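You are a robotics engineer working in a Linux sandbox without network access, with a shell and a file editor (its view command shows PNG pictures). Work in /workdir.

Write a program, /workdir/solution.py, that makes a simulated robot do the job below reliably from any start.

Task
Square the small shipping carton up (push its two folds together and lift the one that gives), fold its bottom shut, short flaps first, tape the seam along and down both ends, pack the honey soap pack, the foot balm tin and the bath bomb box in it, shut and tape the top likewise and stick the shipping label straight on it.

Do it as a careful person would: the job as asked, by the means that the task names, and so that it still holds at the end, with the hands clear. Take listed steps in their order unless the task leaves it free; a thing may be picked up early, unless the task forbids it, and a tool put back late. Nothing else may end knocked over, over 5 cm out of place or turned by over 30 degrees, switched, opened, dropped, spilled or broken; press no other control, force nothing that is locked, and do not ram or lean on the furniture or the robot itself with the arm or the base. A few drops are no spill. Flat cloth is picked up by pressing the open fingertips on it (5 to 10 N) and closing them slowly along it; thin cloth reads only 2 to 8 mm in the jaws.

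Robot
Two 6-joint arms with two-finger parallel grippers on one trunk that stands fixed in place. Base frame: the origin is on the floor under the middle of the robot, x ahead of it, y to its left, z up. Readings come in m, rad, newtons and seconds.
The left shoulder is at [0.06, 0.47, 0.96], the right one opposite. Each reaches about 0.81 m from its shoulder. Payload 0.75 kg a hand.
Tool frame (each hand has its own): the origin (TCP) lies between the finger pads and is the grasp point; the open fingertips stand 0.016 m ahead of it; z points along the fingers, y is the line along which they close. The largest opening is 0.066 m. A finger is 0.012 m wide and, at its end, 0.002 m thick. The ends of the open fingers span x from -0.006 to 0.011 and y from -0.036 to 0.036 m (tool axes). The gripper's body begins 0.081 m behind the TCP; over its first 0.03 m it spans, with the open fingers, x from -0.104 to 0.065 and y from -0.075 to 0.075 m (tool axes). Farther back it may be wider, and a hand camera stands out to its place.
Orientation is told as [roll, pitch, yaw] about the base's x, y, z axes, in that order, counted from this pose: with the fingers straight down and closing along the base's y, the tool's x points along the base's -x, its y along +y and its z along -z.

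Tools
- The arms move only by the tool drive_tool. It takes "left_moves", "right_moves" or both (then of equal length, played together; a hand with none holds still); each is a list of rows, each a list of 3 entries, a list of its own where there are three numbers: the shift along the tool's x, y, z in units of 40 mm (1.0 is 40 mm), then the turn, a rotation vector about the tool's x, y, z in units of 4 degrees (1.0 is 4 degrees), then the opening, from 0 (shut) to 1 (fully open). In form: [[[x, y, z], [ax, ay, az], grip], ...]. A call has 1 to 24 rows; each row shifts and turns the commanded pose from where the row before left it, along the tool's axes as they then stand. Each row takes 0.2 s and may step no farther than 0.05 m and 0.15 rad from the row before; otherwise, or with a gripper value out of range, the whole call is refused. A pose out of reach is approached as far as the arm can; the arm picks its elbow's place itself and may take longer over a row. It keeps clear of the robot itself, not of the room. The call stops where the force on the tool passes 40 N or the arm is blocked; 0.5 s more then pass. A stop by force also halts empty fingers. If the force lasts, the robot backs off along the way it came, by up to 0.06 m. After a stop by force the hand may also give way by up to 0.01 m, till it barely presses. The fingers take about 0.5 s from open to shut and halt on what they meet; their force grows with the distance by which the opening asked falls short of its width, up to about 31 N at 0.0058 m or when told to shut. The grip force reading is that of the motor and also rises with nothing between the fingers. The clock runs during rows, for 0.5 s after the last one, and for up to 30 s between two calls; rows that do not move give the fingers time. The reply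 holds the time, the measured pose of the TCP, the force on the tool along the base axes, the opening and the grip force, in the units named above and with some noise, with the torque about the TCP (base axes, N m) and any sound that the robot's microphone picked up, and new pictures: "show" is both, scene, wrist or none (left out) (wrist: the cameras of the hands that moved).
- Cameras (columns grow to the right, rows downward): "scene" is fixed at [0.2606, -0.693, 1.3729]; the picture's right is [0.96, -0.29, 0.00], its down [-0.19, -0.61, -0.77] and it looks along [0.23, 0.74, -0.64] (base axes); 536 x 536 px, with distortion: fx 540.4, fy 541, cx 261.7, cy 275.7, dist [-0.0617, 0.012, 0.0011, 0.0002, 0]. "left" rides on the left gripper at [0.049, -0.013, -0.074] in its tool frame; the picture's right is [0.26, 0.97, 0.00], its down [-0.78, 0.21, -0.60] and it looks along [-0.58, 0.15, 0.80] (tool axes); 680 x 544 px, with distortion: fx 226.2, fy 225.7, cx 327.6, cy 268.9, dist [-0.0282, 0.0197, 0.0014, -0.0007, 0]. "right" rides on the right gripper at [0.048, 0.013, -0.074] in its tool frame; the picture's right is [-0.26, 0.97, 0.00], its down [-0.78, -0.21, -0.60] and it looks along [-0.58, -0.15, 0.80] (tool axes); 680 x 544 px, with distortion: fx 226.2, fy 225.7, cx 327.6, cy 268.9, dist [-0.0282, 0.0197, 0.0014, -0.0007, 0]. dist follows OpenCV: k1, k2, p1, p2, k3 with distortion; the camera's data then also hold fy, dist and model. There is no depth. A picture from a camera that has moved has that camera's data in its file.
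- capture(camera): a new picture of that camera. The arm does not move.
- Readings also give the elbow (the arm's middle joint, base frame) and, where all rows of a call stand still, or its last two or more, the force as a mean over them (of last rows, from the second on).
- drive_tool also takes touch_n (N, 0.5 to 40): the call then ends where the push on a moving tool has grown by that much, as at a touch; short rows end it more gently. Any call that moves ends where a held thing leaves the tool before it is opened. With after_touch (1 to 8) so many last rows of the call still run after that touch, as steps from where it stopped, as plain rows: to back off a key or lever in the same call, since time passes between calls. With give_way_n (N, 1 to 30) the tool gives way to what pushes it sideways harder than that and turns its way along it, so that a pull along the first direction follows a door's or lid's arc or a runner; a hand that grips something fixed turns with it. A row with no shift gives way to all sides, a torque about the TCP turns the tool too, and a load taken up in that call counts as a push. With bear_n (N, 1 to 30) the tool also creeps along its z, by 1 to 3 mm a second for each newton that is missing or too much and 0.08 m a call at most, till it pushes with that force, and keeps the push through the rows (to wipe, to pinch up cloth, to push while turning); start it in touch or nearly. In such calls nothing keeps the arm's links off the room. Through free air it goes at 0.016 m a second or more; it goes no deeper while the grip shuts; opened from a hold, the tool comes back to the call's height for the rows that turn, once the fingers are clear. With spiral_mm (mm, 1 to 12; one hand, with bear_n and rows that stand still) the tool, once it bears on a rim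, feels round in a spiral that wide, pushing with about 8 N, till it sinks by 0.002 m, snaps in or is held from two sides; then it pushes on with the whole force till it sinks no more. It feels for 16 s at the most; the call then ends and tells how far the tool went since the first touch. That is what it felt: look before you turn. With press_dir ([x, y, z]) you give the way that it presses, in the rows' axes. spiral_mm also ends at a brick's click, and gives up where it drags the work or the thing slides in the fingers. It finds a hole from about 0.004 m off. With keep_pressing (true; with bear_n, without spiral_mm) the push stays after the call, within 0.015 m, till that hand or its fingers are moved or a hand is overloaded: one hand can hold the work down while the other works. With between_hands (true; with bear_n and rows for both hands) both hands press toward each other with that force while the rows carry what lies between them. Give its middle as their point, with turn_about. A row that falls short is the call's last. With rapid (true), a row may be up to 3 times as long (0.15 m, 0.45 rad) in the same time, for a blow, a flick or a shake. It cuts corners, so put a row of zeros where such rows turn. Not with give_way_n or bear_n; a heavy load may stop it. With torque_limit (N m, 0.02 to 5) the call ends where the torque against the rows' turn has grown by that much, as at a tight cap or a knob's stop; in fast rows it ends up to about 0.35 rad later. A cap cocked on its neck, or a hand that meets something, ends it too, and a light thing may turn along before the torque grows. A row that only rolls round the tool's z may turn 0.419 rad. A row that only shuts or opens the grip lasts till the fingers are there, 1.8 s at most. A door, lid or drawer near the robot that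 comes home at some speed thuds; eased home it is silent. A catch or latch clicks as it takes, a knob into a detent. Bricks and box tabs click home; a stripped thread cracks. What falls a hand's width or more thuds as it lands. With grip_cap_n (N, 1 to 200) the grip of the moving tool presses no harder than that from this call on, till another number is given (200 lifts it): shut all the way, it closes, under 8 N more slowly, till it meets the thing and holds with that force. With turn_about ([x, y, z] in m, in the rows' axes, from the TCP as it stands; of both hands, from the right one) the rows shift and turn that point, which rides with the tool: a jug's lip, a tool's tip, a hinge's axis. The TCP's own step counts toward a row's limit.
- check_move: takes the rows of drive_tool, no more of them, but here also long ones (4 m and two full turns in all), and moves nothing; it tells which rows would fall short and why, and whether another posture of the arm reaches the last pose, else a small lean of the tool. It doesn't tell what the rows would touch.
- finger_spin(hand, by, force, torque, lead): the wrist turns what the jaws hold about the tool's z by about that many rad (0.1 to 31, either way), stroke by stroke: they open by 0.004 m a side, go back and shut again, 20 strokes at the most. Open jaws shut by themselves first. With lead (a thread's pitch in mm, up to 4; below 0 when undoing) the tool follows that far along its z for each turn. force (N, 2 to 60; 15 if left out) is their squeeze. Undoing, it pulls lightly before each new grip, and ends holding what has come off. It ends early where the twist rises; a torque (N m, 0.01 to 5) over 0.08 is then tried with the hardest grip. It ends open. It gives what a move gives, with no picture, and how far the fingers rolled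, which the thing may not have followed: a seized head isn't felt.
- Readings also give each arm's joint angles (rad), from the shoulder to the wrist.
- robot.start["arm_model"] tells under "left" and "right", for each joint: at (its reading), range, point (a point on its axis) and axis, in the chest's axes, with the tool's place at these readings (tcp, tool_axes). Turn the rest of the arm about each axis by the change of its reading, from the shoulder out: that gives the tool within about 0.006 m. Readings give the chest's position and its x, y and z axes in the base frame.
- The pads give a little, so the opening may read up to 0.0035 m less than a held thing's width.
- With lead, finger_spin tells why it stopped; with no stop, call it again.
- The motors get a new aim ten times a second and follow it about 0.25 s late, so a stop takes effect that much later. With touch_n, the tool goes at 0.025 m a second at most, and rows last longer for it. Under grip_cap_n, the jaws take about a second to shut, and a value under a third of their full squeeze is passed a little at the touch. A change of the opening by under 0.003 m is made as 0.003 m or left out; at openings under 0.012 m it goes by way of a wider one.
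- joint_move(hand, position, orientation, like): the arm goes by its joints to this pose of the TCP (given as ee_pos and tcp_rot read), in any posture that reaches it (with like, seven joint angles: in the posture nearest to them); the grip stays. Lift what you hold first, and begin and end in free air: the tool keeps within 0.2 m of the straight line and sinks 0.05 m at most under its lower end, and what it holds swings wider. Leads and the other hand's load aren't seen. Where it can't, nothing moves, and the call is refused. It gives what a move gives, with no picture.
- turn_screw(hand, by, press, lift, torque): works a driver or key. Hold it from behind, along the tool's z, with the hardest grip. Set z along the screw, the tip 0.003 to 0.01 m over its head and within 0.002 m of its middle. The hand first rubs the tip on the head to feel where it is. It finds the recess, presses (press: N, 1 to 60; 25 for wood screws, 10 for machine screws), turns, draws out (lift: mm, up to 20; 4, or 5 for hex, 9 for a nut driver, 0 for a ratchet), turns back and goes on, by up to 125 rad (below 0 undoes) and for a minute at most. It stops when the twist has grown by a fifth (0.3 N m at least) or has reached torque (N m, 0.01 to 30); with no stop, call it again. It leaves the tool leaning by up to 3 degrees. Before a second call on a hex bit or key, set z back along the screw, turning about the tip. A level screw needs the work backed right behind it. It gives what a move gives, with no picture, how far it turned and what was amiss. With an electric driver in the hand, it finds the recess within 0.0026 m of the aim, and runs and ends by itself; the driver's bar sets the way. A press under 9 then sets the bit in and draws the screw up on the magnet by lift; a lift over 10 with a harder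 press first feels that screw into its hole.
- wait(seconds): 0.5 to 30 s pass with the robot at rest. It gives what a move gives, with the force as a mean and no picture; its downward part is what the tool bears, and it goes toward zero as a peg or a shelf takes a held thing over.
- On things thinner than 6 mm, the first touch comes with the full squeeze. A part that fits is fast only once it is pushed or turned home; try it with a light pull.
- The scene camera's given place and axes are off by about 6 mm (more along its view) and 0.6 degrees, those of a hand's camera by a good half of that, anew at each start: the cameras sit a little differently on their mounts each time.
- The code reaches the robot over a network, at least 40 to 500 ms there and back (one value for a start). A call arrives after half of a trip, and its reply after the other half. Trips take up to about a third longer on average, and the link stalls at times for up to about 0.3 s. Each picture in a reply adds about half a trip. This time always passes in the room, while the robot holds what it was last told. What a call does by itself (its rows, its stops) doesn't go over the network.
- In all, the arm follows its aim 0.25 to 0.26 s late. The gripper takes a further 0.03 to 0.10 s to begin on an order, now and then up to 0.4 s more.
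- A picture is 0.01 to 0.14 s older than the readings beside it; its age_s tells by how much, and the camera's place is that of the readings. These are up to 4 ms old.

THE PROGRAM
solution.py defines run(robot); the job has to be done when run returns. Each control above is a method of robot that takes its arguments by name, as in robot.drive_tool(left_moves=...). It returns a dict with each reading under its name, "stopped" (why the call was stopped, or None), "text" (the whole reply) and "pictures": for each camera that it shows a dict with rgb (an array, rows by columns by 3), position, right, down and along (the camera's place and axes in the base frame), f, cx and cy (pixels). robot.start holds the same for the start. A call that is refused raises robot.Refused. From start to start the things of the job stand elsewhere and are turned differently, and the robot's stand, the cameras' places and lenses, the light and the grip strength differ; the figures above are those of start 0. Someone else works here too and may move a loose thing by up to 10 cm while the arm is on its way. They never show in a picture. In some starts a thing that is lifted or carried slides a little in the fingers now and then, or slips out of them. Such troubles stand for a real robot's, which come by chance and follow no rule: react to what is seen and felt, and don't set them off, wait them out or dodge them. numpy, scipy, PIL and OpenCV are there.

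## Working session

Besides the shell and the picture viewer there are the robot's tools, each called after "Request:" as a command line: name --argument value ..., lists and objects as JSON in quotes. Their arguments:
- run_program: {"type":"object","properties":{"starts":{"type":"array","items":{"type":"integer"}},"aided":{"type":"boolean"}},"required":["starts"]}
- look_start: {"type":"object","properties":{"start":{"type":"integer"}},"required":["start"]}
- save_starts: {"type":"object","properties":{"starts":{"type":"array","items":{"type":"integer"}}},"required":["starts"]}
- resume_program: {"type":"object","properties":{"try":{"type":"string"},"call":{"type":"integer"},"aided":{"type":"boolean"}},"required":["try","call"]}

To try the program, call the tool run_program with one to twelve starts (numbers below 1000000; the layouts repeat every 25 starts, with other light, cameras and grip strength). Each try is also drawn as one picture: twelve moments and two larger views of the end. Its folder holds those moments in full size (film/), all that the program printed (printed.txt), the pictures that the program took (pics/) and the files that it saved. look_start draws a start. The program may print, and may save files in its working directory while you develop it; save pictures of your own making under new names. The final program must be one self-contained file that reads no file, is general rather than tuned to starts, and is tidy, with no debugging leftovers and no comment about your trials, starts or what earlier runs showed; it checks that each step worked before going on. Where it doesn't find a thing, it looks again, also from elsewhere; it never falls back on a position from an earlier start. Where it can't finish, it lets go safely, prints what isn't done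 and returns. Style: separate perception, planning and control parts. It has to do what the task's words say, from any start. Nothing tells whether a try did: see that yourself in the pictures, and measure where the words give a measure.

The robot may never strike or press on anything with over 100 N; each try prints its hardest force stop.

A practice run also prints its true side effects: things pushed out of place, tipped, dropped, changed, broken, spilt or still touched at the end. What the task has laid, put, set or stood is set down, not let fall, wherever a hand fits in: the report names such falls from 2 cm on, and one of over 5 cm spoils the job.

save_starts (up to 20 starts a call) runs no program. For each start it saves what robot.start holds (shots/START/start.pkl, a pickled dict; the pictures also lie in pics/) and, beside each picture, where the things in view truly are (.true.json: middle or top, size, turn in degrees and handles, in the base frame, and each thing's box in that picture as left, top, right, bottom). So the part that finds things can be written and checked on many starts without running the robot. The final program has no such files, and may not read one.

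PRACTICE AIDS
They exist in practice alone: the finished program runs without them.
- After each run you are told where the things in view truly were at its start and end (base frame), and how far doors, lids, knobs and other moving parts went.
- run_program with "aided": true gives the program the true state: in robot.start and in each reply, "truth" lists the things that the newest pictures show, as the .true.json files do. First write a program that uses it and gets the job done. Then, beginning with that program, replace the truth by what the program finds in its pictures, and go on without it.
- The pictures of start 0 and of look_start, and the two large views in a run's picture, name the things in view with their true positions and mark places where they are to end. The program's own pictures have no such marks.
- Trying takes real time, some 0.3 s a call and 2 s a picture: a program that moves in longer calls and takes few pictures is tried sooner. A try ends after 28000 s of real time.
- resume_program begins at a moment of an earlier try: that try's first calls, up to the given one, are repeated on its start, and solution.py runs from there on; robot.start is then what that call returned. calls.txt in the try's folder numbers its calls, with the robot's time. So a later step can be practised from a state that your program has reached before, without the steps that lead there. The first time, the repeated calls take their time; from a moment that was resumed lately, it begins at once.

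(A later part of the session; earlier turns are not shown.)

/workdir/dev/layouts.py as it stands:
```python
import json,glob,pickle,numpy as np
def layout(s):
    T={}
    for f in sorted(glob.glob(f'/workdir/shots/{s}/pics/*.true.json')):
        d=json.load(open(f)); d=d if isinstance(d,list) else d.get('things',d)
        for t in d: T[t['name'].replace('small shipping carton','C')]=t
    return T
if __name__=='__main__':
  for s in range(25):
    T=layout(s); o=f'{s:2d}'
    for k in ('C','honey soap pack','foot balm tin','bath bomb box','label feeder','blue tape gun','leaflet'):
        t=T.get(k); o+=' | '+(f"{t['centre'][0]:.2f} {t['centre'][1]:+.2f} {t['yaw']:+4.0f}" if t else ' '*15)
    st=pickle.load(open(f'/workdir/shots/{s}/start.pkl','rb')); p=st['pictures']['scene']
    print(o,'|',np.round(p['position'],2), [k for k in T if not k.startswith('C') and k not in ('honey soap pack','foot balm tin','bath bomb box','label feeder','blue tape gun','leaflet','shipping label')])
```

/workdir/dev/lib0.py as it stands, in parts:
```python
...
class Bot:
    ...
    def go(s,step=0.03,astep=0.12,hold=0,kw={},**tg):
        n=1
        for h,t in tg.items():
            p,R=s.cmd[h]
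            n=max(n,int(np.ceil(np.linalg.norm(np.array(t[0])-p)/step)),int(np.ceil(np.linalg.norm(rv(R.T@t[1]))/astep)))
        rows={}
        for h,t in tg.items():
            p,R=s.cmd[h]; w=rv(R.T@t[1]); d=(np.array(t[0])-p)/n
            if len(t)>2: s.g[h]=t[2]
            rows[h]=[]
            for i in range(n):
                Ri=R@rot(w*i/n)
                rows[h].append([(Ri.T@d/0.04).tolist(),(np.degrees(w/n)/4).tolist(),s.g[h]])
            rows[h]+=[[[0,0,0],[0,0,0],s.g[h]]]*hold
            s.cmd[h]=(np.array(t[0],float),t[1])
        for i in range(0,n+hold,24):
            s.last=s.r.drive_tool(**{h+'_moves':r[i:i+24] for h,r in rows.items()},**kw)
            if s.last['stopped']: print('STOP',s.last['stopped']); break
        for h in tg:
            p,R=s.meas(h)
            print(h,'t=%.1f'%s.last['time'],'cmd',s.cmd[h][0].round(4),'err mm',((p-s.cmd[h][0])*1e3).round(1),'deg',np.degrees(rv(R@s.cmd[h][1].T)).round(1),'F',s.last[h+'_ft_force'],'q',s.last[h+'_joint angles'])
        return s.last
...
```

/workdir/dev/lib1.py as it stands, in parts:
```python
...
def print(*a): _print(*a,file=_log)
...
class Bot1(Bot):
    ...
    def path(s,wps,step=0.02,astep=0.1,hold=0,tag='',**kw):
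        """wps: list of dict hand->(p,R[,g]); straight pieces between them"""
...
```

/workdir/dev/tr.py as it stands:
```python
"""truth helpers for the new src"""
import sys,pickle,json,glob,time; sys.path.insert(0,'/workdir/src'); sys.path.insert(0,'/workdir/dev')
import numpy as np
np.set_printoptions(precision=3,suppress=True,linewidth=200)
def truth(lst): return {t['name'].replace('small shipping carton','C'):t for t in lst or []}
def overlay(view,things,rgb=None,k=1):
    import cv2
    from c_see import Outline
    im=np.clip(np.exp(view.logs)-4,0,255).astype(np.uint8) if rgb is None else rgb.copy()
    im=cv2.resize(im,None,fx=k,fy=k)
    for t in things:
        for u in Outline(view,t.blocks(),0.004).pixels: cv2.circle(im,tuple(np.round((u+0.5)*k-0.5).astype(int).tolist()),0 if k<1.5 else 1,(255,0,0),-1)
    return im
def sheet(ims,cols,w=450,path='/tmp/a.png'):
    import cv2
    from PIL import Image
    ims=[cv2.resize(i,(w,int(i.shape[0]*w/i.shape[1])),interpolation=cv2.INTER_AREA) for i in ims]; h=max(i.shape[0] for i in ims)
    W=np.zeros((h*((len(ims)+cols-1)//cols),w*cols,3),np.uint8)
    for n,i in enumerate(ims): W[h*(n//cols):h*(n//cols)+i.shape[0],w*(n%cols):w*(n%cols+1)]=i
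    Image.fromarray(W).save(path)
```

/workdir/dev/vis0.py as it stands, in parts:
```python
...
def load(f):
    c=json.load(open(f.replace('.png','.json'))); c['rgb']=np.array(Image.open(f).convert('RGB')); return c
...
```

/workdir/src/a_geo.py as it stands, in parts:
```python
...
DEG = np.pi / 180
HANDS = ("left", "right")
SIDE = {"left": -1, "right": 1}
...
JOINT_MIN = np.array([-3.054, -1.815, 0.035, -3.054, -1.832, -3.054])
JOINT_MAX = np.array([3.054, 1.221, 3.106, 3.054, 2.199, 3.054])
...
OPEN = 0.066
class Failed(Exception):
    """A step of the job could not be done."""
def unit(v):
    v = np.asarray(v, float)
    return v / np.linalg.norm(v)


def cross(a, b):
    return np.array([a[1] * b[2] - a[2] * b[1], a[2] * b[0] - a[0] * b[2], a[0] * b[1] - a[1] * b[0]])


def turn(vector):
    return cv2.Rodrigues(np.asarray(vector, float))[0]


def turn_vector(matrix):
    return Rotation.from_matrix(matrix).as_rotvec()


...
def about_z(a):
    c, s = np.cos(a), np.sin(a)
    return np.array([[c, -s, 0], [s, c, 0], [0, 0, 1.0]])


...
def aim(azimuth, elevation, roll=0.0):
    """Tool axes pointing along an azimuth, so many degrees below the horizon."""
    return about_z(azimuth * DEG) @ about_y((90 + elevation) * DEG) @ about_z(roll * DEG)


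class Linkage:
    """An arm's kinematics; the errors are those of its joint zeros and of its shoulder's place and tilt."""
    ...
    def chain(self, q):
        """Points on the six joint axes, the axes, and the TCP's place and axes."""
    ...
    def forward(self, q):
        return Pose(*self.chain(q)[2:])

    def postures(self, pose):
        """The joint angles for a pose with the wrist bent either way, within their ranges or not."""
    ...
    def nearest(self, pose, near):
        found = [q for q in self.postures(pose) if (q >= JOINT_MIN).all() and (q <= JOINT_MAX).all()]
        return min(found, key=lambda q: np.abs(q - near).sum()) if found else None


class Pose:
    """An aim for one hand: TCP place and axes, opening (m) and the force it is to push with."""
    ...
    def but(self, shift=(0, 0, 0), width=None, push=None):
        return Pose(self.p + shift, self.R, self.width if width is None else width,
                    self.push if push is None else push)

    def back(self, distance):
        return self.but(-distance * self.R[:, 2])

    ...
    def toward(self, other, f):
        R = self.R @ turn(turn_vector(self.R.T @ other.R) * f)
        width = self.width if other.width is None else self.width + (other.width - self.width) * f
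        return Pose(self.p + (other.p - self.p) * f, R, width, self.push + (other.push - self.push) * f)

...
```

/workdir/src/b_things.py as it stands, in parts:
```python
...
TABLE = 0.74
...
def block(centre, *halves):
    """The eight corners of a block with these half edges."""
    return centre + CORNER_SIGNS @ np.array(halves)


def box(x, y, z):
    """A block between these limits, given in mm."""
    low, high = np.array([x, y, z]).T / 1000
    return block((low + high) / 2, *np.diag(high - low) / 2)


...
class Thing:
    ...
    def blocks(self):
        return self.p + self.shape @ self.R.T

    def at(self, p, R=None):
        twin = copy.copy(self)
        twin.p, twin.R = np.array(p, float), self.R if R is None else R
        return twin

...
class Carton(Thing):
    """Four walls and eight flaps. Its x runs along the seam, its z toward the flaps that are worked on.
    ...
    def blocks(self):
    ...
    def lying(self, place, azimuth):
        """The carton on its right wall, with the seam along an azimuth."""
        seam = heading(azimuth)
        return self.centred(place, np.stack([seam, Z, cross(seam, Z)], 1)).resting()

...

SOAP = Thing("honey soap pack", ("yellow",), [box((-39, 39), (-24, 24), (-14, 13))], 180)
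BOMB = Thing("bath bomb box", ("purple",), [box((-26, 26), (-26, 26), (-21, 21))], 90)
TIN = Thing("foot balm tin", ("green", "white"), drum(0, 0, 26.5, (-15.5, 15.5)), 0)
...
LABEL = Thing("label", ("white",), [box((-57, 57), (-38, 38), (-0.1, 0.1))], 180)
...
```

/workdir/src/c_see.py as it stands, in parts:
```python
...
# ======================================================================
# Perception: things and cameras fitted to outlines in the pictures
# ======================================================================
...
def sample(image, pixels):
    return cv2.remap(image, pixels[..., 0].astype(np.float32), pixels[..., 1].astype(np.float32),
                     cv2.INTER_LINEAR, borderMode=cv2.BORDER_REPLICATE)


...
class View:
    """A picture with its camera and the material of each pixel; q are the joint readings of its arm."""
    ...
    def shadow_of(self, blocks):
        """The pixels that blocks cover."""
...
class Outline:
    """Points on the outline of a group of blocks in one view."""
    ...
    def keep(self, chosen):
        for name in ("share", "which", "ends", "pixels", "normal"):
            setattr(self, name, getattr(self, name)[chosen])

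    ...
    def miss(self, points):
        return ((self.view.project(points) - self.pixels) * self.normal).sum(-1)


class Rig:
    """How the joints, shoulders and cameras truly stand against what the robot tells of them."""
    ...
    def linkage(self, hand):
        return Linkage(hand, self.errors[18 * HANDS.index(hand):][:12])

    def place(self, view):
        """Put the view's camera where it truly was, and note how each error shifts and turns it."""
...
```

```bash
cd /workdir; cat >> src/b_things.py <<'E'

# The robot: a hand's body in tool axes, and the trunk with the arms' pedestals.
HAND_BODY = np.array([box((-22, 22), (-75, 75), (-90, -65)), box((40, 65), (-25, 25), (-88, -60)),
                      box((-108, -60), (-22, 22), (-125, -78)), box((-60, 40), (-20, 20), (-120, -80)),
                      box((-35, 35), (-35, 35), (-230, -90))])
TRUNK = np.array([box((-200, 172), (-600, 600), (700, 835)), box((-60, 150), (380, 560), (835, 1000)),
                  box((-60, 150), (-560, -380), (835, 1000))])
TABLE_TOP = np.array([box((0, 2000), (-2000, 2000), (0, 1000 * TABLE))])
FINGER = np.array([box((-28, 28), (0, 22), (-65, -30)), box((-19, 19), (0, 13), (-30, -5)),
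                   box((-9, 11), (0, 6), (-5, 16))])
NOTHING = np.zeros((0, 8, 3))


def finger_blocks(pose, tips=True):
    finger = (FINGER if tips else FINGER[:2]) + pose.width / 2 * Y
    return pose.p + np.concatenate([finger, finger * (1, -1, 1)]) @ pose.R.T


def body_blocks(linkage, q):
    """The hand's body and the forearm."""
    points, lines, p, R = linkage.chain(q)
    forearm = block((points[2] + points[3]) / 2, (points[3] - points[2]) * 0.55, 0.035 * lines[1],
                    0.035 * cross(lines[1], lines[3]))
    return np.concatenate([p + HAND_BODY @ R.T, forearm[None]])


def arm_blocks(linkage, q, width):
    return np.concatenate([body_blocks(linkage, q), finger_blocks(linkage.forward(q).but(width=width))])


def clearance(these, those, enough=0.05):
    """The least gap between two groups of blocks, below zero where they overlap."""
    rough = np.maximum(these.min(1)[:, None] - those.max(1), those.min(1) - these.max(1)[:, None]).max(2)
    i, j = np.nonzero(rough < enough)
    if not len(i):
        return enough
    a, b = these[i], those[j]
    edges = np.concatenate([a[:, (4, 2, 1)] - a[:, :1], b[:, (4, 2, 1)] - b[:, :1]], 1)
    normals = np.cross(*(edges[:, k] for k in np.triu_indices(6, 1)))
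    apart = np.abs(normals @ (a.mean(1) - b.mean(1))[..., None])[..., 0] - np.abs(normals @ edges.swapaxes(1, 2)).sum(2) / 2
    apart = (apart - 1e-12) / (np.linalg.norm(normals, axis=2) + 1e-12)
    return min(enough, np.maximum(apart.max(1), rough[i, j]).min())
E
cat > /tmp/design.py <<'E'
import sys; sys.path.insert(0,'/workdir/dev')
from tr import *
from c_see import *
from layouts import layout
rng=np.random.default_rng(1)
st=pickle.load(open('/workdir/shots/4/start.pkl','rb'))
def mkview(hand,q):
    pic=dict(st['pictures'][hand]); q0=np.array(st[hand+'_joint angles'])[[0,1,3,4,5,6]]
    L=Linkage(hand); a,b=L.forward(q0),L.forward(q); Q=b.R@a.R.T
    v=copy.copy(base[hand]); v.q=q; v.told=(b.p+Q@(base[hand].told[0]-a.p),Q@base[hand].told[1]); return Rig().place(v)
base={h:View(h,st['pictures'][h],np.array(st[h+'_joint angles'])[[0,1,3,4,5,6]]) for h in HANDS}
scene=Rig().place(View('scene',st['pictures']['scene']))
def things(s):
    T=layout(s); c=T['C']; ct=Carton().lying(np.zeros(3),c['yaw']); ct=ct.at(np.r_[c['centre'][:2],ct.p[2]])
    return [ct]+[b.at(T[k]['centre'],about_z((T[k]['yaw']+a)*DEG)) for b,k,a in ((SOAP,'honey soap pack',0),(BOMB,'bath bomb box',0),(LABEL,'shipping label',90))]
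scenes=[things(s) for s in (0,10,5)]
def info(view,th):
    N=3*len(th)+42; rows=[]
    cover=None
    if view.camera in HANDS:
        L=Linkage(view.camera); cover=view.shadow_of(finger_blocks(L.forward(view.q).but(width=OPEN)))
    for k,t in enumerate(th):
        b=t.blocks(); o=Outline(view,b,0.02)
        if not len(o.pixels): continue
        if cover is not None: o.keep(sample(cover,o.pixels[:,None])[:,0]==0)
        if not len(o.pixels): continue
        P=o.points(b); m=o.miss(P); rise=(o.miss(P+1e-4*np.eye(3)[:,None])-m).T/1e-4
        J=np.zeros((len(P),N)); J[:,3*k:3*k+2]=rise[:,:2]; J[:,3*k+2]=np.cross(P-t.p,rise)[:,2]
        J[:,-42:]=-rise@view.shifts.T-np.cross(P-view.position,rise)@view.turns.T; rows.append(J)
    if not rows: return np.zeros((N,N))
    J=np.concatenate(rows); return J.T@J/9
cands=[]
LR=Linkage('right')
while len(cands)<500:
    p=np.array([rng.uniform(0.24,0.46),rng.uniform(-0.55,-0.12),rng.uniform(0.93,1.1)])
    R=aim(rng.uniform(-60,150),rng.uniform(20,110),rng.uniform(-180,180))
    qs=LR.postures(Pose(p,R))
    if not qs: continue
    q=np.round(qs[rng.integers(2)]/DEG/5)*5*DEG
    if (q<JOINT_MIN+0.2).any() or (q>JOINT_MAX-0.2).any() or abs(q[4])>95*DEG or q[2]<30*DEG: continue
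    B=arm_blocks(LR,q,OPEN)
    if B[...,2].min()<0.9 or B[...,1].max()>-0.05 or B[...,0].max()>0.54 or clearance(B[np.r_[0:5,6:12]],TRUNK)<0.049: continue
    V={h:mkview(h,q) for h in HANDS}
    if V['right'].R[2,2]>-0.5: continue
    cands.append((q,{h:[info(V[h],th) for th in scenes] for h in HANDS}))
prior=np.diag(np.r_[[100.,100,1]*4,Rig.SPREAD**-2])
I0=[prior+info(scene,th) for th in scenes]
# tcp error against the carton at working poses
G=[]
for h in HANDS:
    L=Linkage(h); n=0
    while n<40:
        qs=L.postures(Pose([rng.uniform(.3,.5),rng.uniform(-.15,.15),rng.uniform(.76,.98)],aim(SIDE[h]*rng.uniform(0,130),rng.uniform(10,110),rng.uniform(-180,180))))
        if not qs: continue
        q=qs[rng.integers(2)]; n+=1
        pts,lines,p,R=L.chain(q); g=np.zeros((3,54)); k=12+18*HANDS.index(h)
        g[:,k:k+6]=np.cross(lines,p-pts).T; g[:,k+6:k+9]=np.eye(3); g[:,k+9:k+12]=np.cross(np.eye(3),p-pts[0]).T
        g[:2,:2]=-np.eye(2); G.append(g)
G=np.concatenate(G); GG=G.T@G/len(G)*3
def cost(sel):
    return np.mean([np.sqrt(np.trace(np.linalg.solve(I0[i]+sum(cands[c][1][h][i] for c,h in sel),GG))) for i in range(3)])
sel=[]
for it in range(16):
    h=HANDS[it%2]; c=min(range(len(cands)),key=lambda c:cost(sel+[(c,h)])); sel.append((c,h)); 
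    P=Linkage(h).forward(cands[c][0]); print(h,(cands[c][0]/DEG).round().astype(int).tolist(),P.p,P.R[:,2].round(1),'%.2f mm'%(cost(sel)*1e3))
sel=[]
for it in range(8):
    c=min(range(len(cands)),key=lambda c:cost(sel+[(c,'left'),(c,'right')])); sel+=[(c,'left'),(c,'right')]
    P=LR.forward(cands[c][0]); print((cands[c][0]/DEG).round().astype(int).tolist(),P.p,P.R[:,2].round(1),'%.2f mm'%(cost(sel)*1e3))
E
time python3 /tmp/design.py
```

```text
left [50, -5, 120, -15, 25, -75] [0.356 0.151 0.987] [ 0.5 -0.4 -0.8] 19.25 mm
right [45, 15, 100, 160, -40, -5] [ 0.441 -0.151  0.933] [ 0.5  0.2 -0.9] 10.42 mm
left [25, 10, 75, -140, -90, -90] [0.389 0.175 1.119] [-0.2 -0.6 -0.8] 8.49 mm
right [-10, -10, 120, -140, -65, -10] [ 0.396 -0.411  1.004] [ 0.3  0.5 -0.8] 5.79 mm
left [70, 10, 105, -65, 75, -60] [0.36  0.159 1.022] [ 0.8  0.2 -0.5] 4.88 mm
right [50, 10, 95, 10, 85, 5] [ 0.269 -0.167  0.973] [-0.2 -0.  -1. ] 3.94 mm
left [75, -20, 145, 85, -35, 90] [0.258 0.172 1.004] [ 0.7 -0.5 -0.4] 3.61 mm
right [45, -5, 135, -75, 60, -10] [ 0.398 -0.369  0.973] [ 0.8 -0.4 -0.5] 3.00 mm
left [40, 30, 60, 10, 95, -105] [0.409 0.132 0.994] [-0.2 -0.1 -1. ] 2.80 mm
right [45, -5, 120, 5, 60, -130] [ 0.278 -0.231  0.939] [ 0.   0.1 -1. ] 2.55 mm
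left [-10, 5, 105, 35, 75, 125] [0.436 0.424 0.985] [ 0.1 -0.6 -0.8] 2.43 mm
right [75, -20, 145, 85, -35, 90] [ 0.258 -0.172  1.004] [ 0.7  0.5 -0.4] 2.32 mm
left [45, 15, 85, 5, 60, 10] [0.402 0.106 0.995] [ 0.2 -0.3 -0.9] 2.25 mm
right [65, 5, 100, -20, 75, 75] [ 0.28  -0.155  0.987] [ 0.3 -0.1 -0.9] 2.19 mm
left [-5, 0, 130, -120, -65, 150] [0.368 0.339 0.943] [ 0.1 -0.8 -0.6] 2.15 mm
right [35, 25, 70, -160, -90, 15] [ 0.4   -0.148  0.993] [-0.3  0.2 -0.9] 2.10 mm
[45, 15, 100, 160, -40, -5] [ 0.441 -0.151  0.933] [ 0.5  0.2 -0.9] 10.93 mm
[15, 0, 110, -155, -50, -20] [ 0.444 -0.3    0.983] [ 0.3  0.4 -0.9] 5.99 mm
[65, 10, 110, -40, 80, -25] [ 0.312 -0.229  0.947] [ 0.5 -0.5 -0.7] 4.33 mm
[35, 25, 70, -160, -90, 15] [ 0.4   -0.148  0.993] [-0.3  0.2 -0.9] 3.13 mm
[75, -20, 145, 85, -35, 90] [ 0.258 -0.172  1.004] [ 0.7  0.5 -0.4] 2.55 mm
[70, -10, 100, -20, 70, 115] [ 0.249 -0.14   1.089] [ 0.4  0.2 -0.9] 2.30 mm
[45, 15, 85, 5, 60, 10] [ 0.402 -0.106  0.995] [ 0.2  0.3 -0.9] 2.18 mm
[-10, -5, 120, 0, 65, -90] [ 0.36  -0.523  0.937] [ 0. -0. -1.] 2.08 mm
real	0m16.736s
user	0m16.543s
sys	0m0.360s
```

```bash
cd /workdir; cat > src/e_ctl.py <<'E'
from d_plan import *

# ======================================================================
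# Control: soft arms with friction, driven by compensated joint aims
# ======================================================================

STIFFNESS = np.array([80.0, 240.0, 250.0, 72.0, 180.0, 31.0])
FRICTION = np.array([0.22, 0.15, 0.3, 0.15, 0.1, 0.3]) * DEG
FRICTION_PER_LOAD = np.array([0.0, 0.075, 0.03, 0.0, 0.0, 0.0]) * DEG
SAG_PER_LOAD = np.array([0.0, 0.14, 0.16, 0.0, 0.0, 0.0]) * DEG
LINK_WEIGHTS = (9.8, 9.0, 4.9)
SETTLED = np.array([0.15, 0.15, 0.25, 0.4, 0.4, 0.6]) * DEG
ROWS_PER_CALL = 24


def joint_torques(points, lines, force, at):
    return (lines * np.cross(at - points, force)).sum(1)


class Arm:
    """One arm: where it is meant to be, and the command that keeps it there."""

    def __init__(self, hand, reading):
        self.hand = hand
        self.linkage = self.drawing = Linkage(hand)
        self.load = None
        self.read(reading)
        self.rest_here(OPEN)

    def read(self, reading):
        self.q = np.delete(reading[self.hand + "_joint angles"], 2)
        self.width = reading[self.hand + "_grip_width"]
        self.force = np.array(reading[self.hand + "_ft_force"])

    def rest_here(self, width):
        self.aim, self.pose = self.q.copy(), self.now.but(width=width)
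        self.sense, self.trim = np.zeros(6), np.zeros(6)
        self.sent = self.drawing.forward(self.q)

    def calibrate(self, linkage):
        self.linkage = linkage
        self.pose = linkage.forward(self.aim).but(width=self.pose.width)

    @property
    def now(self):
        return self.linkage.forward(self.q).but(width=self.width)

    @property
    def lag(self):
        return self.pose.p - self.now.p

    def blocks(self):
        return arm_blocks(self.linkage, self.q, self.width)

    def command(self):
        """The pose to command so that the arm comes to rest at its aim and pushes as asked, and its joint angles."""
        points, lines, p, R = self.linkage.chain(self.aim)
        masses = (points[2], points[3], p - 0.11 * R[:, 2])
        own = sum(joint_torques(points, lines, -w * Z, at) * (np.arange(6) < n)
                  for w, at, n in zip(LINK_WEIGHTS, masses, (2, 3, 6)))
        outer = joint_torques(points, lines, -self.pose.push, p)
        if self.load is not None:
            outer += joint_torques(points, lines, -self.load[0] * Z, p + R @ self.load[1])
        friction = FRICTION + FRICTION_PER_LOAD * np.abs(own + outer)
        q = self.aim - SAG_PER_LOAD * own - outer / STIFFNESS + self.sense * friction + self.trim
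        return self.drawing.forward(q), q

    def advance(self, pose, q):
        step = q - self.aim
        self.sense = np.clip(self.sense + step / (0.15 * DEG), -1, 1)
        self.trim = self.trim * np.exp(-np.abs(step[:3]).sum() / 0.5)
        self.aim, self.pose = q, pose

    def row(self, pose):
        """Advance the aim to a nearby pose; the drive_tool row that does so."""
        q = self.linkage.nearest(pose, self.aim)
        if q is None or np.abs(q - self.aim).max() > 1.2:
            raise Failed(f"the {self.hand} hand cannot reach {pose.p.round(3)}")
        self.advance(pose, q)
        wanted, sent = self.command()[0], self.sent
        shift, twist = (wanted.p - sent.p) @ sent.R, turn_vector(sent.R.T @ wanted.R)
        f = min(1.0, 0.049 / (np.linalg.norm(shift) + 1e-9), 0.148 / (np.linalg.norm(twist) + 1e-9))
        self.sent = Pose(sent.p + sent.R @ shift * f, sent.R @ turn(twist * f))
        return [(shift * f / 0.04).tolist(), (twist * f / DEG / 4).tolist(), float(np.clip(pose.width / OPEN, 0, 1))]

    def correct(self):
        """Shift the command by what the joints lack; whether any did."""
        lack = self.aim - self.q
        off = np.abs(lack) > SETTLED
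        self.trim = self.trim + lack * off * np.where(lack * self.sense < 0, 0.6, 1.0)
        self.sense = np.where(off, np.sign(lack), self.sense)
        return off.any()


class Control:
    """Moves the two hands through poses."""

    def __init__(self, robot):
        self.robot = robot
        self.arm = {hand: Arm(hand, robot.start) for hand in HANDS}
        self.heard = []

    def take(self, reading, hands):
        for arm in self.arm.values():
            arm.read(reading)
        if reading.get("heard"):
            self.heard.append(str(reading["heard"]))
        if reading["stopped"]:
            for hand in hands:
                self.arm[hand].rest_here(self.arm[hand].pose.width)
            raise Failed("a move was stopped: " + reading["stopped"])

    def follow(self, step=0.02, angle=0.1, hold=0, **ways):
        """Take the hands through equally many poses in straight pieces, and stay for so many rows."""
        ways = {hand: way if isinstance(way, list) else [way] for hand, way in ways.items()}
        before = {hand: copy.copy(self.arm[hand]) for hand in ways}
        rows = {hand: [] for hand in ways}
        try:
            for poses in zip(*ways.values()):
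                pieces = {hand: (self.arm[hand].pose, pose) for hand, pose in zip(ways, poses)}
                count = max(1, *(int(np.ceil(size - 1e-6)) for a, b in pieces.values() for size in (
                    np.linalg.norm(b.p - a.p) / step, np.linalg.norm(turn_vector(a.R.T @ b.R)) / angle)))
                for hand, (a, b) in pieces.items():
                    rows[hand] += [self.arm[hand].row(a.toward(b, (i + 1) / count)) for i in range(count)]
        except Failed:
            for hand, arm in before.items():
                vars(self.arm[hand]).update(vars(arm))
            raise
        for hand in ways:
            rows[hand] += [self.arm[hand].row(self.arm[hand].pose) for _ in range(hold)]
        for first in range(0, len(rows[hand]), ROWS_PER_CALL):
            part = {hand + "_moves": moves[first:first + ROWS_PER_CALL] for hand, moves in rows.items()}
            self.take(self.robot.drive_tool(**part), ways)

    def grip(self, **widths):
        self.follow(hold=3, **{hand: self.arm[hand].pose.but(width=width) for hand, width in widths.items()})

    def settle(self, *hands):
        """In free air, work off what sag and friction have left."""
        for _ in range(2):
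            late = {hand: self.arm[hand].pose for hand in hands if self.arm[hand].correct()}
            if late:
                self.follow(hold=1, **late)

    def press(self, way_on=0.015, **pushes):
        """Go on along each push until the hand bears on something with it, but no farther than way_on."""
        starts = {hand: self.arm[hand].pose for hand in pushes}
        poses = {hand: starts[hand].but(push=push) for hand, push in pushes.items()}
        for _ in range(4):
            self.follow(hold=1, **poses)
            gains = {hand: -self.arm[hand].lag @ unit(push) for hand, push in pushes.items()}
            if max(np.abs(list(gains.values()))) < 0.0012:
                return
            for hand, push in pushes.items():
                gone = min((poses[hand].p - starts[hand].p) @ unit(push) + gains[hand], way_on)
                poses[hand] = starts[hand].but(gone * unit(push), push=push)

    def swing(self, hand, q):
        """Go by the joints, through free air; this also tells the robot's command afresh."""
        arm = self.arm[hand]
        before = copy.copy(arm)
        arm.trim = np.zeros(6)
        arm.advance(arm.linkage.forward(q).but(width=arm.pose.width), q)
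        arm.sent, command = arm.command()
        try:
            reading = self.robot.joint_move(
                hand=hand, position=arm.sent.p.tolist(), like=np.insert(command, 2, 0.0).tolist(),
                orientation=Rotation.from_matrix(arm.sent.R @ FINGERS_DOWN).as_euler("xyz").tolist())
        except self.robot.Refused as refusal:
            vars(arm).update(vars(before))
            raise Failed(f"a move was refused: {refusal}")
        self.take(reading, [hand])

    def picture(self, camera):
        """A new picture, and the joint readings of the arm that carries its camera."""
        picture = self.robot.capture(camera=camera)["pictures"][camera]
        return picture, self.arm[camera].q.copy() if camera in HANDS else None
E
cat > src/d_plan.py <<'E'
from c_see import *

# ======================================================================
# Planning: postures, ways through free air and choice among ways of working
# ======================================================================

AMPLE = 0.015
REST = np.array([5.0, -25.0, 110.0, 0.0, 85.0, 60.0]) * DEG
SURVEY = np.array([[45, 15, 85, 5, 60, 10], [70, -10, 100, -20, 70, 115], [65, 10, 110, -40, 80, -25],
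                   [75, -20, 145, 85, -35, 90], [45, 15, 100, 160, -40, -5], [15, 0, 110, -155, -50, -20],
                   [35, 25, 70, -160, -90, 15], [-10, -5, 120, 0, 65, -90]]) * DEG


def leeway(qs):
    """How far postures keep from joint limits, full stretch, a straight wrist and the own forearm, in m."""
    limits = 0.1 * np.minimum(qs - JOINT_MIN, JOINT_MAX - qs).min()
    stretch = 0.606 * (1 - np.cos(np.maximum(qs[:, 2] - 0.196, 0) / 2)).min()
    straight = 0.1 * (np.abs(qs[:, 4]).min() - 0.06)
    cramped = 0.1 * (2.2 - np.abs(qs[:, 4]) - 0.45 * np.maximum(0, np.sign(qs[:, 4]) * -np.cos(qs[:, 5]))).min()
    return min(limits, stretch, straight, cramped)


def sweep(linkage, first, last, width, held):
    """The blocks of an arm, and of what it holds, on the way from one posture to another."""
    found = []
    for q in np.linspace(first, last, 2 + int(np.abs(last - first).max() / (5 * DEG))):
        pose = linkage.forward(q)
        found += [arm_blocks(linkage, q, width), pose.p + held @ pose.R.T]
    return np.concatenate(found)


def halts(linkage, first, last):
    """Postures that cut a swing into pieces over which the hand keeps near a straight line."""
    places = np.array([linkage.forward(q).p for q in np.linspace(first, last, 9)])
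    stray = np.linalg.norm(places - np.linspace(places[0], places[-1], 9), axis=1).max()
    if stray < 0.14 and places[:, 2].min() > places[[0, -1], 2].min() - 0.03:
        return [last]
    middle = (first + last) / 2
    return halts(linkage, first, middle) + halts(linkage, middle, last)


def ways_out(linkage, q):
    """Postures above and behind a posture, by way of which it may be left or reached."""
    pose = linkage.forward(q)
    poses = [pose.but(0.06 * Z), pose.but(0.14 * Z), pose.back(0.06), pose.back(0.06).but(0.1 * Z)]
    found = [other for other in (linkage.nearest(p, q) for p in poses) if other is not None and np.abs(other - q).max() < 1.5]
    return [q] + found + [q - np.array([0, 0.35, 0, 0, 0, 0]), np.concatenate([[q[0] / 2, -0.3, 1.45], q[3:]])]


def route(linkage, start, goal, width, obstacles, held=NOTHING):
    """Postures by which the arm swings clear of the obstacles from one posture to another."""
    outs, ins = ways_out(linkage, start), ways_out(linkage, goal)
    paths = [[start, a, b, goal] for a in outs for b in ins]
    paths += [[start, a, middle, b, goal] for a in outs for b in ins for middle in (outs[-1], ins[-1])]
    paths.sort(key=lambda path: sum(0.3 + np.abs((b - a) * (2, 2, 2, 1, 1, 0.5)).max()
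                                    for a, b in zip(path, path[1:]) if a is not b))
    known = {}

    def room(a, b):
        if (id(a), id(b)) not in known:
            known[id(a), id(b)] = clearance(sweep(linkage, a, b, width, held), obstacles)
        return known[id(a), id(b)]

    tightest = min(room(start, start), room(goal, goal))
    for wanted in (0.025, 0.012, 0.004):
        for path in paths:
            if all(room(a, b) >= min(wanted, room(a, a) - 0.002, room(b, b) - 0.002) and room(b, b) >= min(wanted, tightest)
                   for a, b in zip(path, path[1:])):
                return [q for a, b in zip(path, path[1:]) if a is not b for q in halts(linkage, a, b)]
    raise Failed("no free way for the arm")
E
cat > solution.py <<'E'
import sys,pickle; sys.path.insert(0,'/workdir/src')
from e_ctl import *
def run(robot):
    c=Control(robot); out=[]; log=open('log.txt','a',buffering=1)
    unknown=np.array([box((172,1000),(-1000,1000),(700,850)),box((600,1000),(-800,300),(700,1020))])
    def travel(h,q):
        a=c.arm[h]; o=c.arm[HANDS[1-HANDS.index(h)]]
        for x in route(a.linkage,a.aim,q,a.width,np.concatenate([unknown,TRUNK[:1],o.blocks()])):
            c.swing(h,x); print(h,(x/DEG).round(),((a.q-x)/DEG).round(1),file=log)
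    def cap(cam):
        r=robot.capture(camera=cam); out.append((cam,c.arm[cam].q.copy() if cam in HANDS else None,r['pictures'][cam],r.get('truth'))); print('t',r['time'],file=log)
    for h in HANDS: travel(h,REST)
    cap('scene')
    for h in HANDS:
        for q in SURVEY: travel(h,q); cap(h)
        travel(h,REST); cap(h)
    pickle.dump((robot.start.get('truth'),out),open('cal.pkl','wb'))
E
python3 - <<'E'
import sys; sys.path.insert(0,'/workdir/dev')
from tr import *
from e_ctl import *
unknown=np.array([box((172,1000),(-1000,1000),(700,850)),box((600,1000),(-800,300),(700,1020))])
L=Linkage('right'); print(L.forward(REST).p,L.forward(REST).R)
for s in (0,4):
  st=pickle.load(open(f'/workdir/shots/{s}/start.pkl','rb'))
  q=np.delete(st['right_joint angles'],2); other=arm_blocks(Linkage('left'),np.delete(st['left_joint angles'],2),OPEN)
  for g in [REST]+list(SURVEY)+[REST]:
    t=time.time(); r=route(L,q,g,OPEN,np.concatenate([unknown,TRUNK[:1],other])); print(len(r),'%.2f'%(time.time()-t),round(leeway(g[None]),3),end=' | '); q=g
    other=arm_blocks(Linkage('left'),REST,OPEN)
  print()
E
```

```text
[ 0.32  -0.447  1.086] [[-0.566  0.806  0.173]
 [ 0.82   0.572  0.015]
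 [-0.087  0.15  -0.985]]
1 0.01 0.072 | 1 0.01 0.096 | 1 0.01 0.079 | 1 0.01 0.08 | 3 0.02 0.055 | 1 0.01 0.026 | 2 0.02 0.035 | 1 0.01 0.019 | 3 0.02 0.101 | 1 0.01 0.072 | 
1 0.01 0.072 | 1 0.01 0.096 | 1 0.02 0.079 | 1 0.02 0.08 | 3 0.01 0.055 | 1 0.01 0.026 | 2 0.03 0.035 | 1 0.01 0.019 | 3 0.04 0.101 | 1 0.02 0.072 | 
```

Request:
run_program --starts '[0,1,5,9,10,11,16,18,22,23]' --aided true

```text
start 0: the program crashed; ended at 4 s after 3 calls; force stops 0; side effects: none; picture: runs/059_start0/film.png
truly, at the start (base frame, m): small shipping carton middle [0.489, -0.068, 0.742], turned -96.0 degrees; honey soap pack middle [0.422, 0.128, 0.754], turned -180.0 degrees; small shipping carton inside top [0.445, -0.063, 0.818], turned -96.0 degrees; foot balm tin middle [0.593, 0.111, 0.756], turned -70.0 degrees; bath bomb box middle [0.514, 0.258, 0.761], turned 99.0 degrees; shipping label middle [0.625, 0.243, 0.815], turned -98.0 degrees; small shipping carton front bottom flap middle [0.401, -0.058, 0.742], turned to 0.0 degrees (shut 90.0, open 0.0); small shipping carton back bottom flap middle [0.385, -0.207, 0.751], turned to 0.0 degrees (shut 90.0, open 0.0); small shipping carton left bottom flap middle [0.409, -0.024, 0.748], turned to 0.0 degrees (shut 90.0, open 0.0); label feeder middle [0.651, 0.239, 0.777], turned -98.0 degrees; small shipping carton right bottom flap middle [0.385, -0.243, 0.744], turned to -0.0 degrees (shut 90.0, open 0.0); small shipping carton left wall middle [0.493, -0.033, 0.748], turned to 2.0 degrees (shut 90.0, open 0.0); small shipping carton back wall middle [0.474, -0.217, 0.751], turned to 178.0 degrees (shut 90.0, open 0.0); small shipping carton right wall middle [0.47, -0.252, 0.744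], turned to 2.0 degrees (shut 90.0, open 0.0); small shipping carton left top flap middle [0.578, -0.042, 0.748], turned to 0.0 degrees (shut 90.0, open 0.0); small shipping carton front top flap middle [0.578, -0.077, 0.742], turned to 0.0 degrees (shut 90.0, open 0.0)
truly, at the end (base frame, m): small shipping carton middle [0.489, -0.068, 0.742], turned -96.0 degrees; honey soap pack middle [0.422, 0.128, 0.754], turned -180.0 degrees; small shipping carton inside top [0.445, -0.063, 0.818], turned -96.0 degrees; bath bomb box middle [0.514, 0.258, 0.761], turned 99.0 degrees; shipping label middle [0.625, 0.243, 0.815], turned -98.0 degrees; small shipping carton right bottom flap middle [0.385, -0.243, 0.744], turned to -0.0 degrees (shut 90.0, open 0.0); small shipping carton back bottom flap middle [0.385, -0.207, 0.751], turned to 0.0 degrees (shut 90.0, open 0.0); small shipping carton right wall middle [0.47, -0.252, 0.744], turned to 2.0 degrees (shut 90.0, open 0.0); blue tape gun middle [0.593, -0.473, 0.769], turned -11.0 degrees; small shipping carton back wall middle [0.474, -0.217, 0.751], turned to 178.0 degrees (shut 90.0, open 0.0)
truly, parts that move: small shipping carton front bottom flap turns from 90 (shut) to 0 (open) degrees: 0 at the start, 0 to 0 on the way, 0 at the end; small shipping carton back bottom flap turns from 90 (shut) to 0 (open) degrees: 0 at the start, 0 to 0 on the way, 0 at the end; small shipping carton left bottom flap turns from 90 (shut) to 0 (open) degrees: 0 at the start, 0 to 0 on the way, 0 at the end; small shipping carton right bottom flap turns from 90 (shut) to 0 (open) degrees: -0 at the start, -0 to -0 on the way, -0 at the end; small shipping carton left wall turns from 90 (shut) to 0 (open) degrees: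 2 at the start, 2 to 2 on the way, 2 at the end; small shipping carton back wall turns from 90 (shut) to 0 (open) degrees: 178 at the start, 178 to 178 on the way, 178 at the end; small shipping carton right wall turns from 90 (shut) to 0 (open) degrees: 2 at the start, 2 to 2 on the way, 2 at the end; small shipping carton left top flap turns from 90 (shut) to 0 (open) degrees: 0 at the start, 0 to 0 on the way, 0 at the end
Traceback (most recent call last):
  File "solution.py", line 13, in run
    cap('scene')
    ~~~^^^^^^^^^
  File "solution.py", line 11, in cap
    r=robot.capture(camera=cam); out.append((cam,c.arm[cam].q.copy() if cam in HANDS else None,r['pictures'][cam],r.get('truth'))); print('t',r['time'],file=log)
                                                                                                                                              ~^^^^^^^^
KeyError: 'time'

start 1: the program crashed; ended at 4 s after 3 calls; force stops 0; side effects: none; picture: runs/059_start1/film.png
truly, at the start (base frame, m): honey soap pack middle [0.479, 0.144, 0.754], turned -164.0 degrees; small shipping carton inside top [0.433, -0.214, 0.818], turned -107.0 degrees; foot balm tin middle [0.449, 0.007, 0.756], turned 46.0 degrees; bath bomb box middle [0.363, 0.075, 0.761], turned 100.0 degrees; shipping label middle [0.585, 0.075, 0.815], turned -90.0 degrees; small shipping carton left bottom flap middle [0.405, -0.169, 0.748], turned to 0.0 degrees (shut 90.0, open 0.0); small shipping carton front bottom flap middle [0.391, -0.202, 0.742], turned to 0.0 degrees (shut 90.0, open 0.0); small shipping carton back bottom flap middle [0.347, -0.345, 0.751], turned to 0.0 degrees (shut 90.0, open 0.0); small shipping carton left wall middle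 [0.486, -0.194, 0.748], turned to 2.0 degrees (shut 90.0, open 0.0); small shipping carton right bottom flap middle [0.341, -0.38, 0.744], turned to -0.0 degrees (shut 90.0, open 0.0); small shipping carton back wall middle [0.432, -0.371, 0.751], turned to 178.0 degrees (shut 90.0, open 0.0); small shipping carton right wall middle [0.422, -0.405, 0.744], turned to 2.0 degrees (shut 90.0, open 0.0); small shipping carton left top flap middle [0.568, -0.219, 0.748], turned to 0.0 degrees (shut 90.0, open 0.0); small shipping carton front top flap middle [0.561, -0.253, 0.742], turned to 0.0 degrees (shut 90.0, open 0.0); small shipping carton back top flap middle [0.517, -0.397, 0.751], turned to 0.0 degrees (shut 90.0, open 0.0); label feeder middle [0.611, 0.075, 0.777], turned -90.0 degrees
truly, at the end (base frame, m): honey soap pack middle [0.479, 0.144, 0.754], turned -164.0 degrees; small shipping carton inside top [0.433, -0.214, 0.818], turned -107.0 degrees; foot balm tin middle [0.449, 0.007, 0.756], turned 46.0 degrees; bath bomb box middle [0.363, 0.075, 0.761], turned 100.0 degrees; shipping label middle [0.585, 0.075, 0.815], turned -90.0 degrees; small shipping carton right bottom flap middle [0.341, -0.38, 0.744], turned to -0.0 degrees (shut 90.0, open 0.0); small shipping carton back bottom flap middle [0.347, -0.345, 0.751], turned to 0.0 degrees (shut 90.0, open 0.0); small shipping carton right wall middle [0.422, -0.405, 0.744], turned to 2.0 degrees (shut 90.0, open 0.0); small shipping carton back wall middle [0.432, -0.371, 0.751], turned to 178.0 degrees (shut 90.0, open 0.0); small shipping carton right top flap middle [0.503, -0.429, 0.744], turned to -0.0 degrees (shut 90.0, open 0.0); small shipping carton back top flap middle [0.517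, -0.397, 0.751], turned to 0.0 degrees (shut 90.0, open 0.0); blue tape gun middle [0.478, -0.603, 0.769], turned 5.0 degrees; small shipping carton front bottom flap middle [0.391, -0.202, 0.742], turned to 0.0 degrees (shut 90.0, open 0.0); small shipping carton left bottom flap middle [0.405, -0.169, 0.748], turned to 0.0 degrees (shut 90.0, open 0.0)
truly, parts that move: small shipping carton left bottom flap turns from 90 (shut) to 0 (open) degrees: 0 at the start, 0 to 0 on the way, 0 at the end; small shipping carton front bottom flap turns from 90 (shut) to 0 (open) degrees: 0 at the start, 0 to 0 on the way, 0 at the end; small shipping carton back bottom flap turns from 90 (shut) to 0 (open) degrees: 0 at the start, 0 to 0 on the way, 0 at the end; small shipping carton left wall turns from 90 (shut) to 0 (open) degrees: 2 at the start, 2 to 2 on the way, 2 at the end; small shipping carton right bottom flap turns from 90 (shut) to 0 (open) degrees: -0 at the start, -0 to -0 on the way, -0 at the end; small shipping carton back wall turns from 90 (shut) to 0 (open) degrees: 178 at the start, 178 to 178 on the way, 178 at the end; small shipping carton right wall turns from 90 (shut) to 0 (open) degrees: 2 at the start, 2 to 2 on the way, 2 at the end; small shipping carton left top flap turns from 90 (shut) to 0 (open) degrees: 0 at the start, 0 to 0 on the way, 0 at the end
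Traceback (most recent call last):
  File "solution.py", line 13, in run
    cap('scene')
    ~~~^^^^^^^^^
  File "solution.py", line 11, in cap
    r=robot.capture(camera=cam); out.append((cam,c.arm[cam].q.copy() if cam in HANDS else None,r['pictures'][cam],r.get('truth'))); print('t',r['time'],file=log)
                                                                                                                                              ~^^^^^^^^
KeyError: 'time'

start 5: the program crashed; ended at 5 s after 3 calls; force stops 0; side effects: none; picture: runs/059_start5/film.png
truly, at the start (base frame, m): small shipping carton middle [0.416, -0.253, 0.742], turned -110.0 degrees; honey soap pack middle [0.484, -0.078, 0.754], turned -1.0 degrees; small shipping carton inside top [0.374, -0.238, 0.818], turned -110.0 degrees; foot balm tin middle [0.418, 0.122, 0.756], turned -98.0 degrees; bath bomb box middle [0.357, -0.032, 0.761], turned 17.0 degrees; shipping label middle [0.572, 0.047, 0.815], turned -107.0 degrees; small shipping carton back top flap middle [0.449, -0.424, 0.751], turned to 0.0 degrees (shut 90.0, open 0.0); small shipping carton back wall middle [0.365, -0.394, 0.751], turned to 178.0 degrees (shut 90.0, open 0.0); small shipping carton front top flap middle [0.5, -0.283, 0.742], turned to 0.0 degrees (shut 90.0, open 0.0); small shipping carton left top flap middle [0.508, -0.249, 0.748], turned to 0.0 degrees (shut 90.0, open 0.0); small shipping carton left wall middle [0.428, -0.22, 0.748], turned to 2.0 degrees (shut 90.0, open 0.0); small shipping carton back bottom flap middle [0.281, -0.364, 0.751], turned to 0.0 degrees (shut 90.0, open 0.0); small shipping carton left bottom flap middle [0.348, -0.191, 0.748],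 turned to 0.0 degrees (shut 90.0, open 0.0); label feeder middle [0.597, 0.04, 0.777], turned -107.0 degrees; small shipping carton front bottom flap middle [0.332, -0.223, 0.742], turned to 0.0 degrees (shut 90.0, open 0.0); leaflet middle [0.758, -0.426, 0.873], turned -97.0 degrees
truly, at the end (base frame, m): small shipping carton middle [0.416, -0.253, 0.742], turned -110.0 degrees; honey soap pack middle [0.484, -0.078, 0.754], turned -1.0 degrees; small shipping carton inside top [0.374, -0.238, 0.818], turned -110.0 degrees; foot balm tin middle [0.418, 0.122, 0.756], turned -98.0 degrees; bath bomb box middle [0.357, -0.032, 0.761], turned 17.0 degrees; shipping label middle [0.572, 0.047, 0.815], turned -107.0 degrees; small shipping carton back wall middle [0.365, -0.394, 0.751], turned to 178.0 degrees (shut 90.0, open 0.0); small shipping carton back bottom flap middle [0.281, -0.364, 0.751], turned to 0.0 degrees (shut 90.0, open 0.0); small shipping carton back top flap middle [0.449, -0.424, 0.751], turned to 0.0 degrees (shut 90.0, open 0.0); blue tape gun middle [0.452, -0.631, 0.769], turned -1.0 degrees; small shipping carton front bottom flap middle [0.332, -0.223, 0.742], turned to 0.0 degrees (shut 90.0, open 0.0); small shipping carton left wall middle [0.428, -0.22, 0.748], turned to 2.0 degrees (shut 90.0, open 0.0); small shipping carton front top flap middle [0.5, -0.283, 0.742], turned to 0.0 degrees (shut 90.0, open 0.0); small shipping carton left bottom flap middle [0.348, -0.191, 0.748], turned to 0.0 degrees (shut 90.0, open 0.0); small shipping carton left top flap middle [0.508, -0.249, 0.748], turned to 0.0 degrees (shut 90.0, open 0.0)
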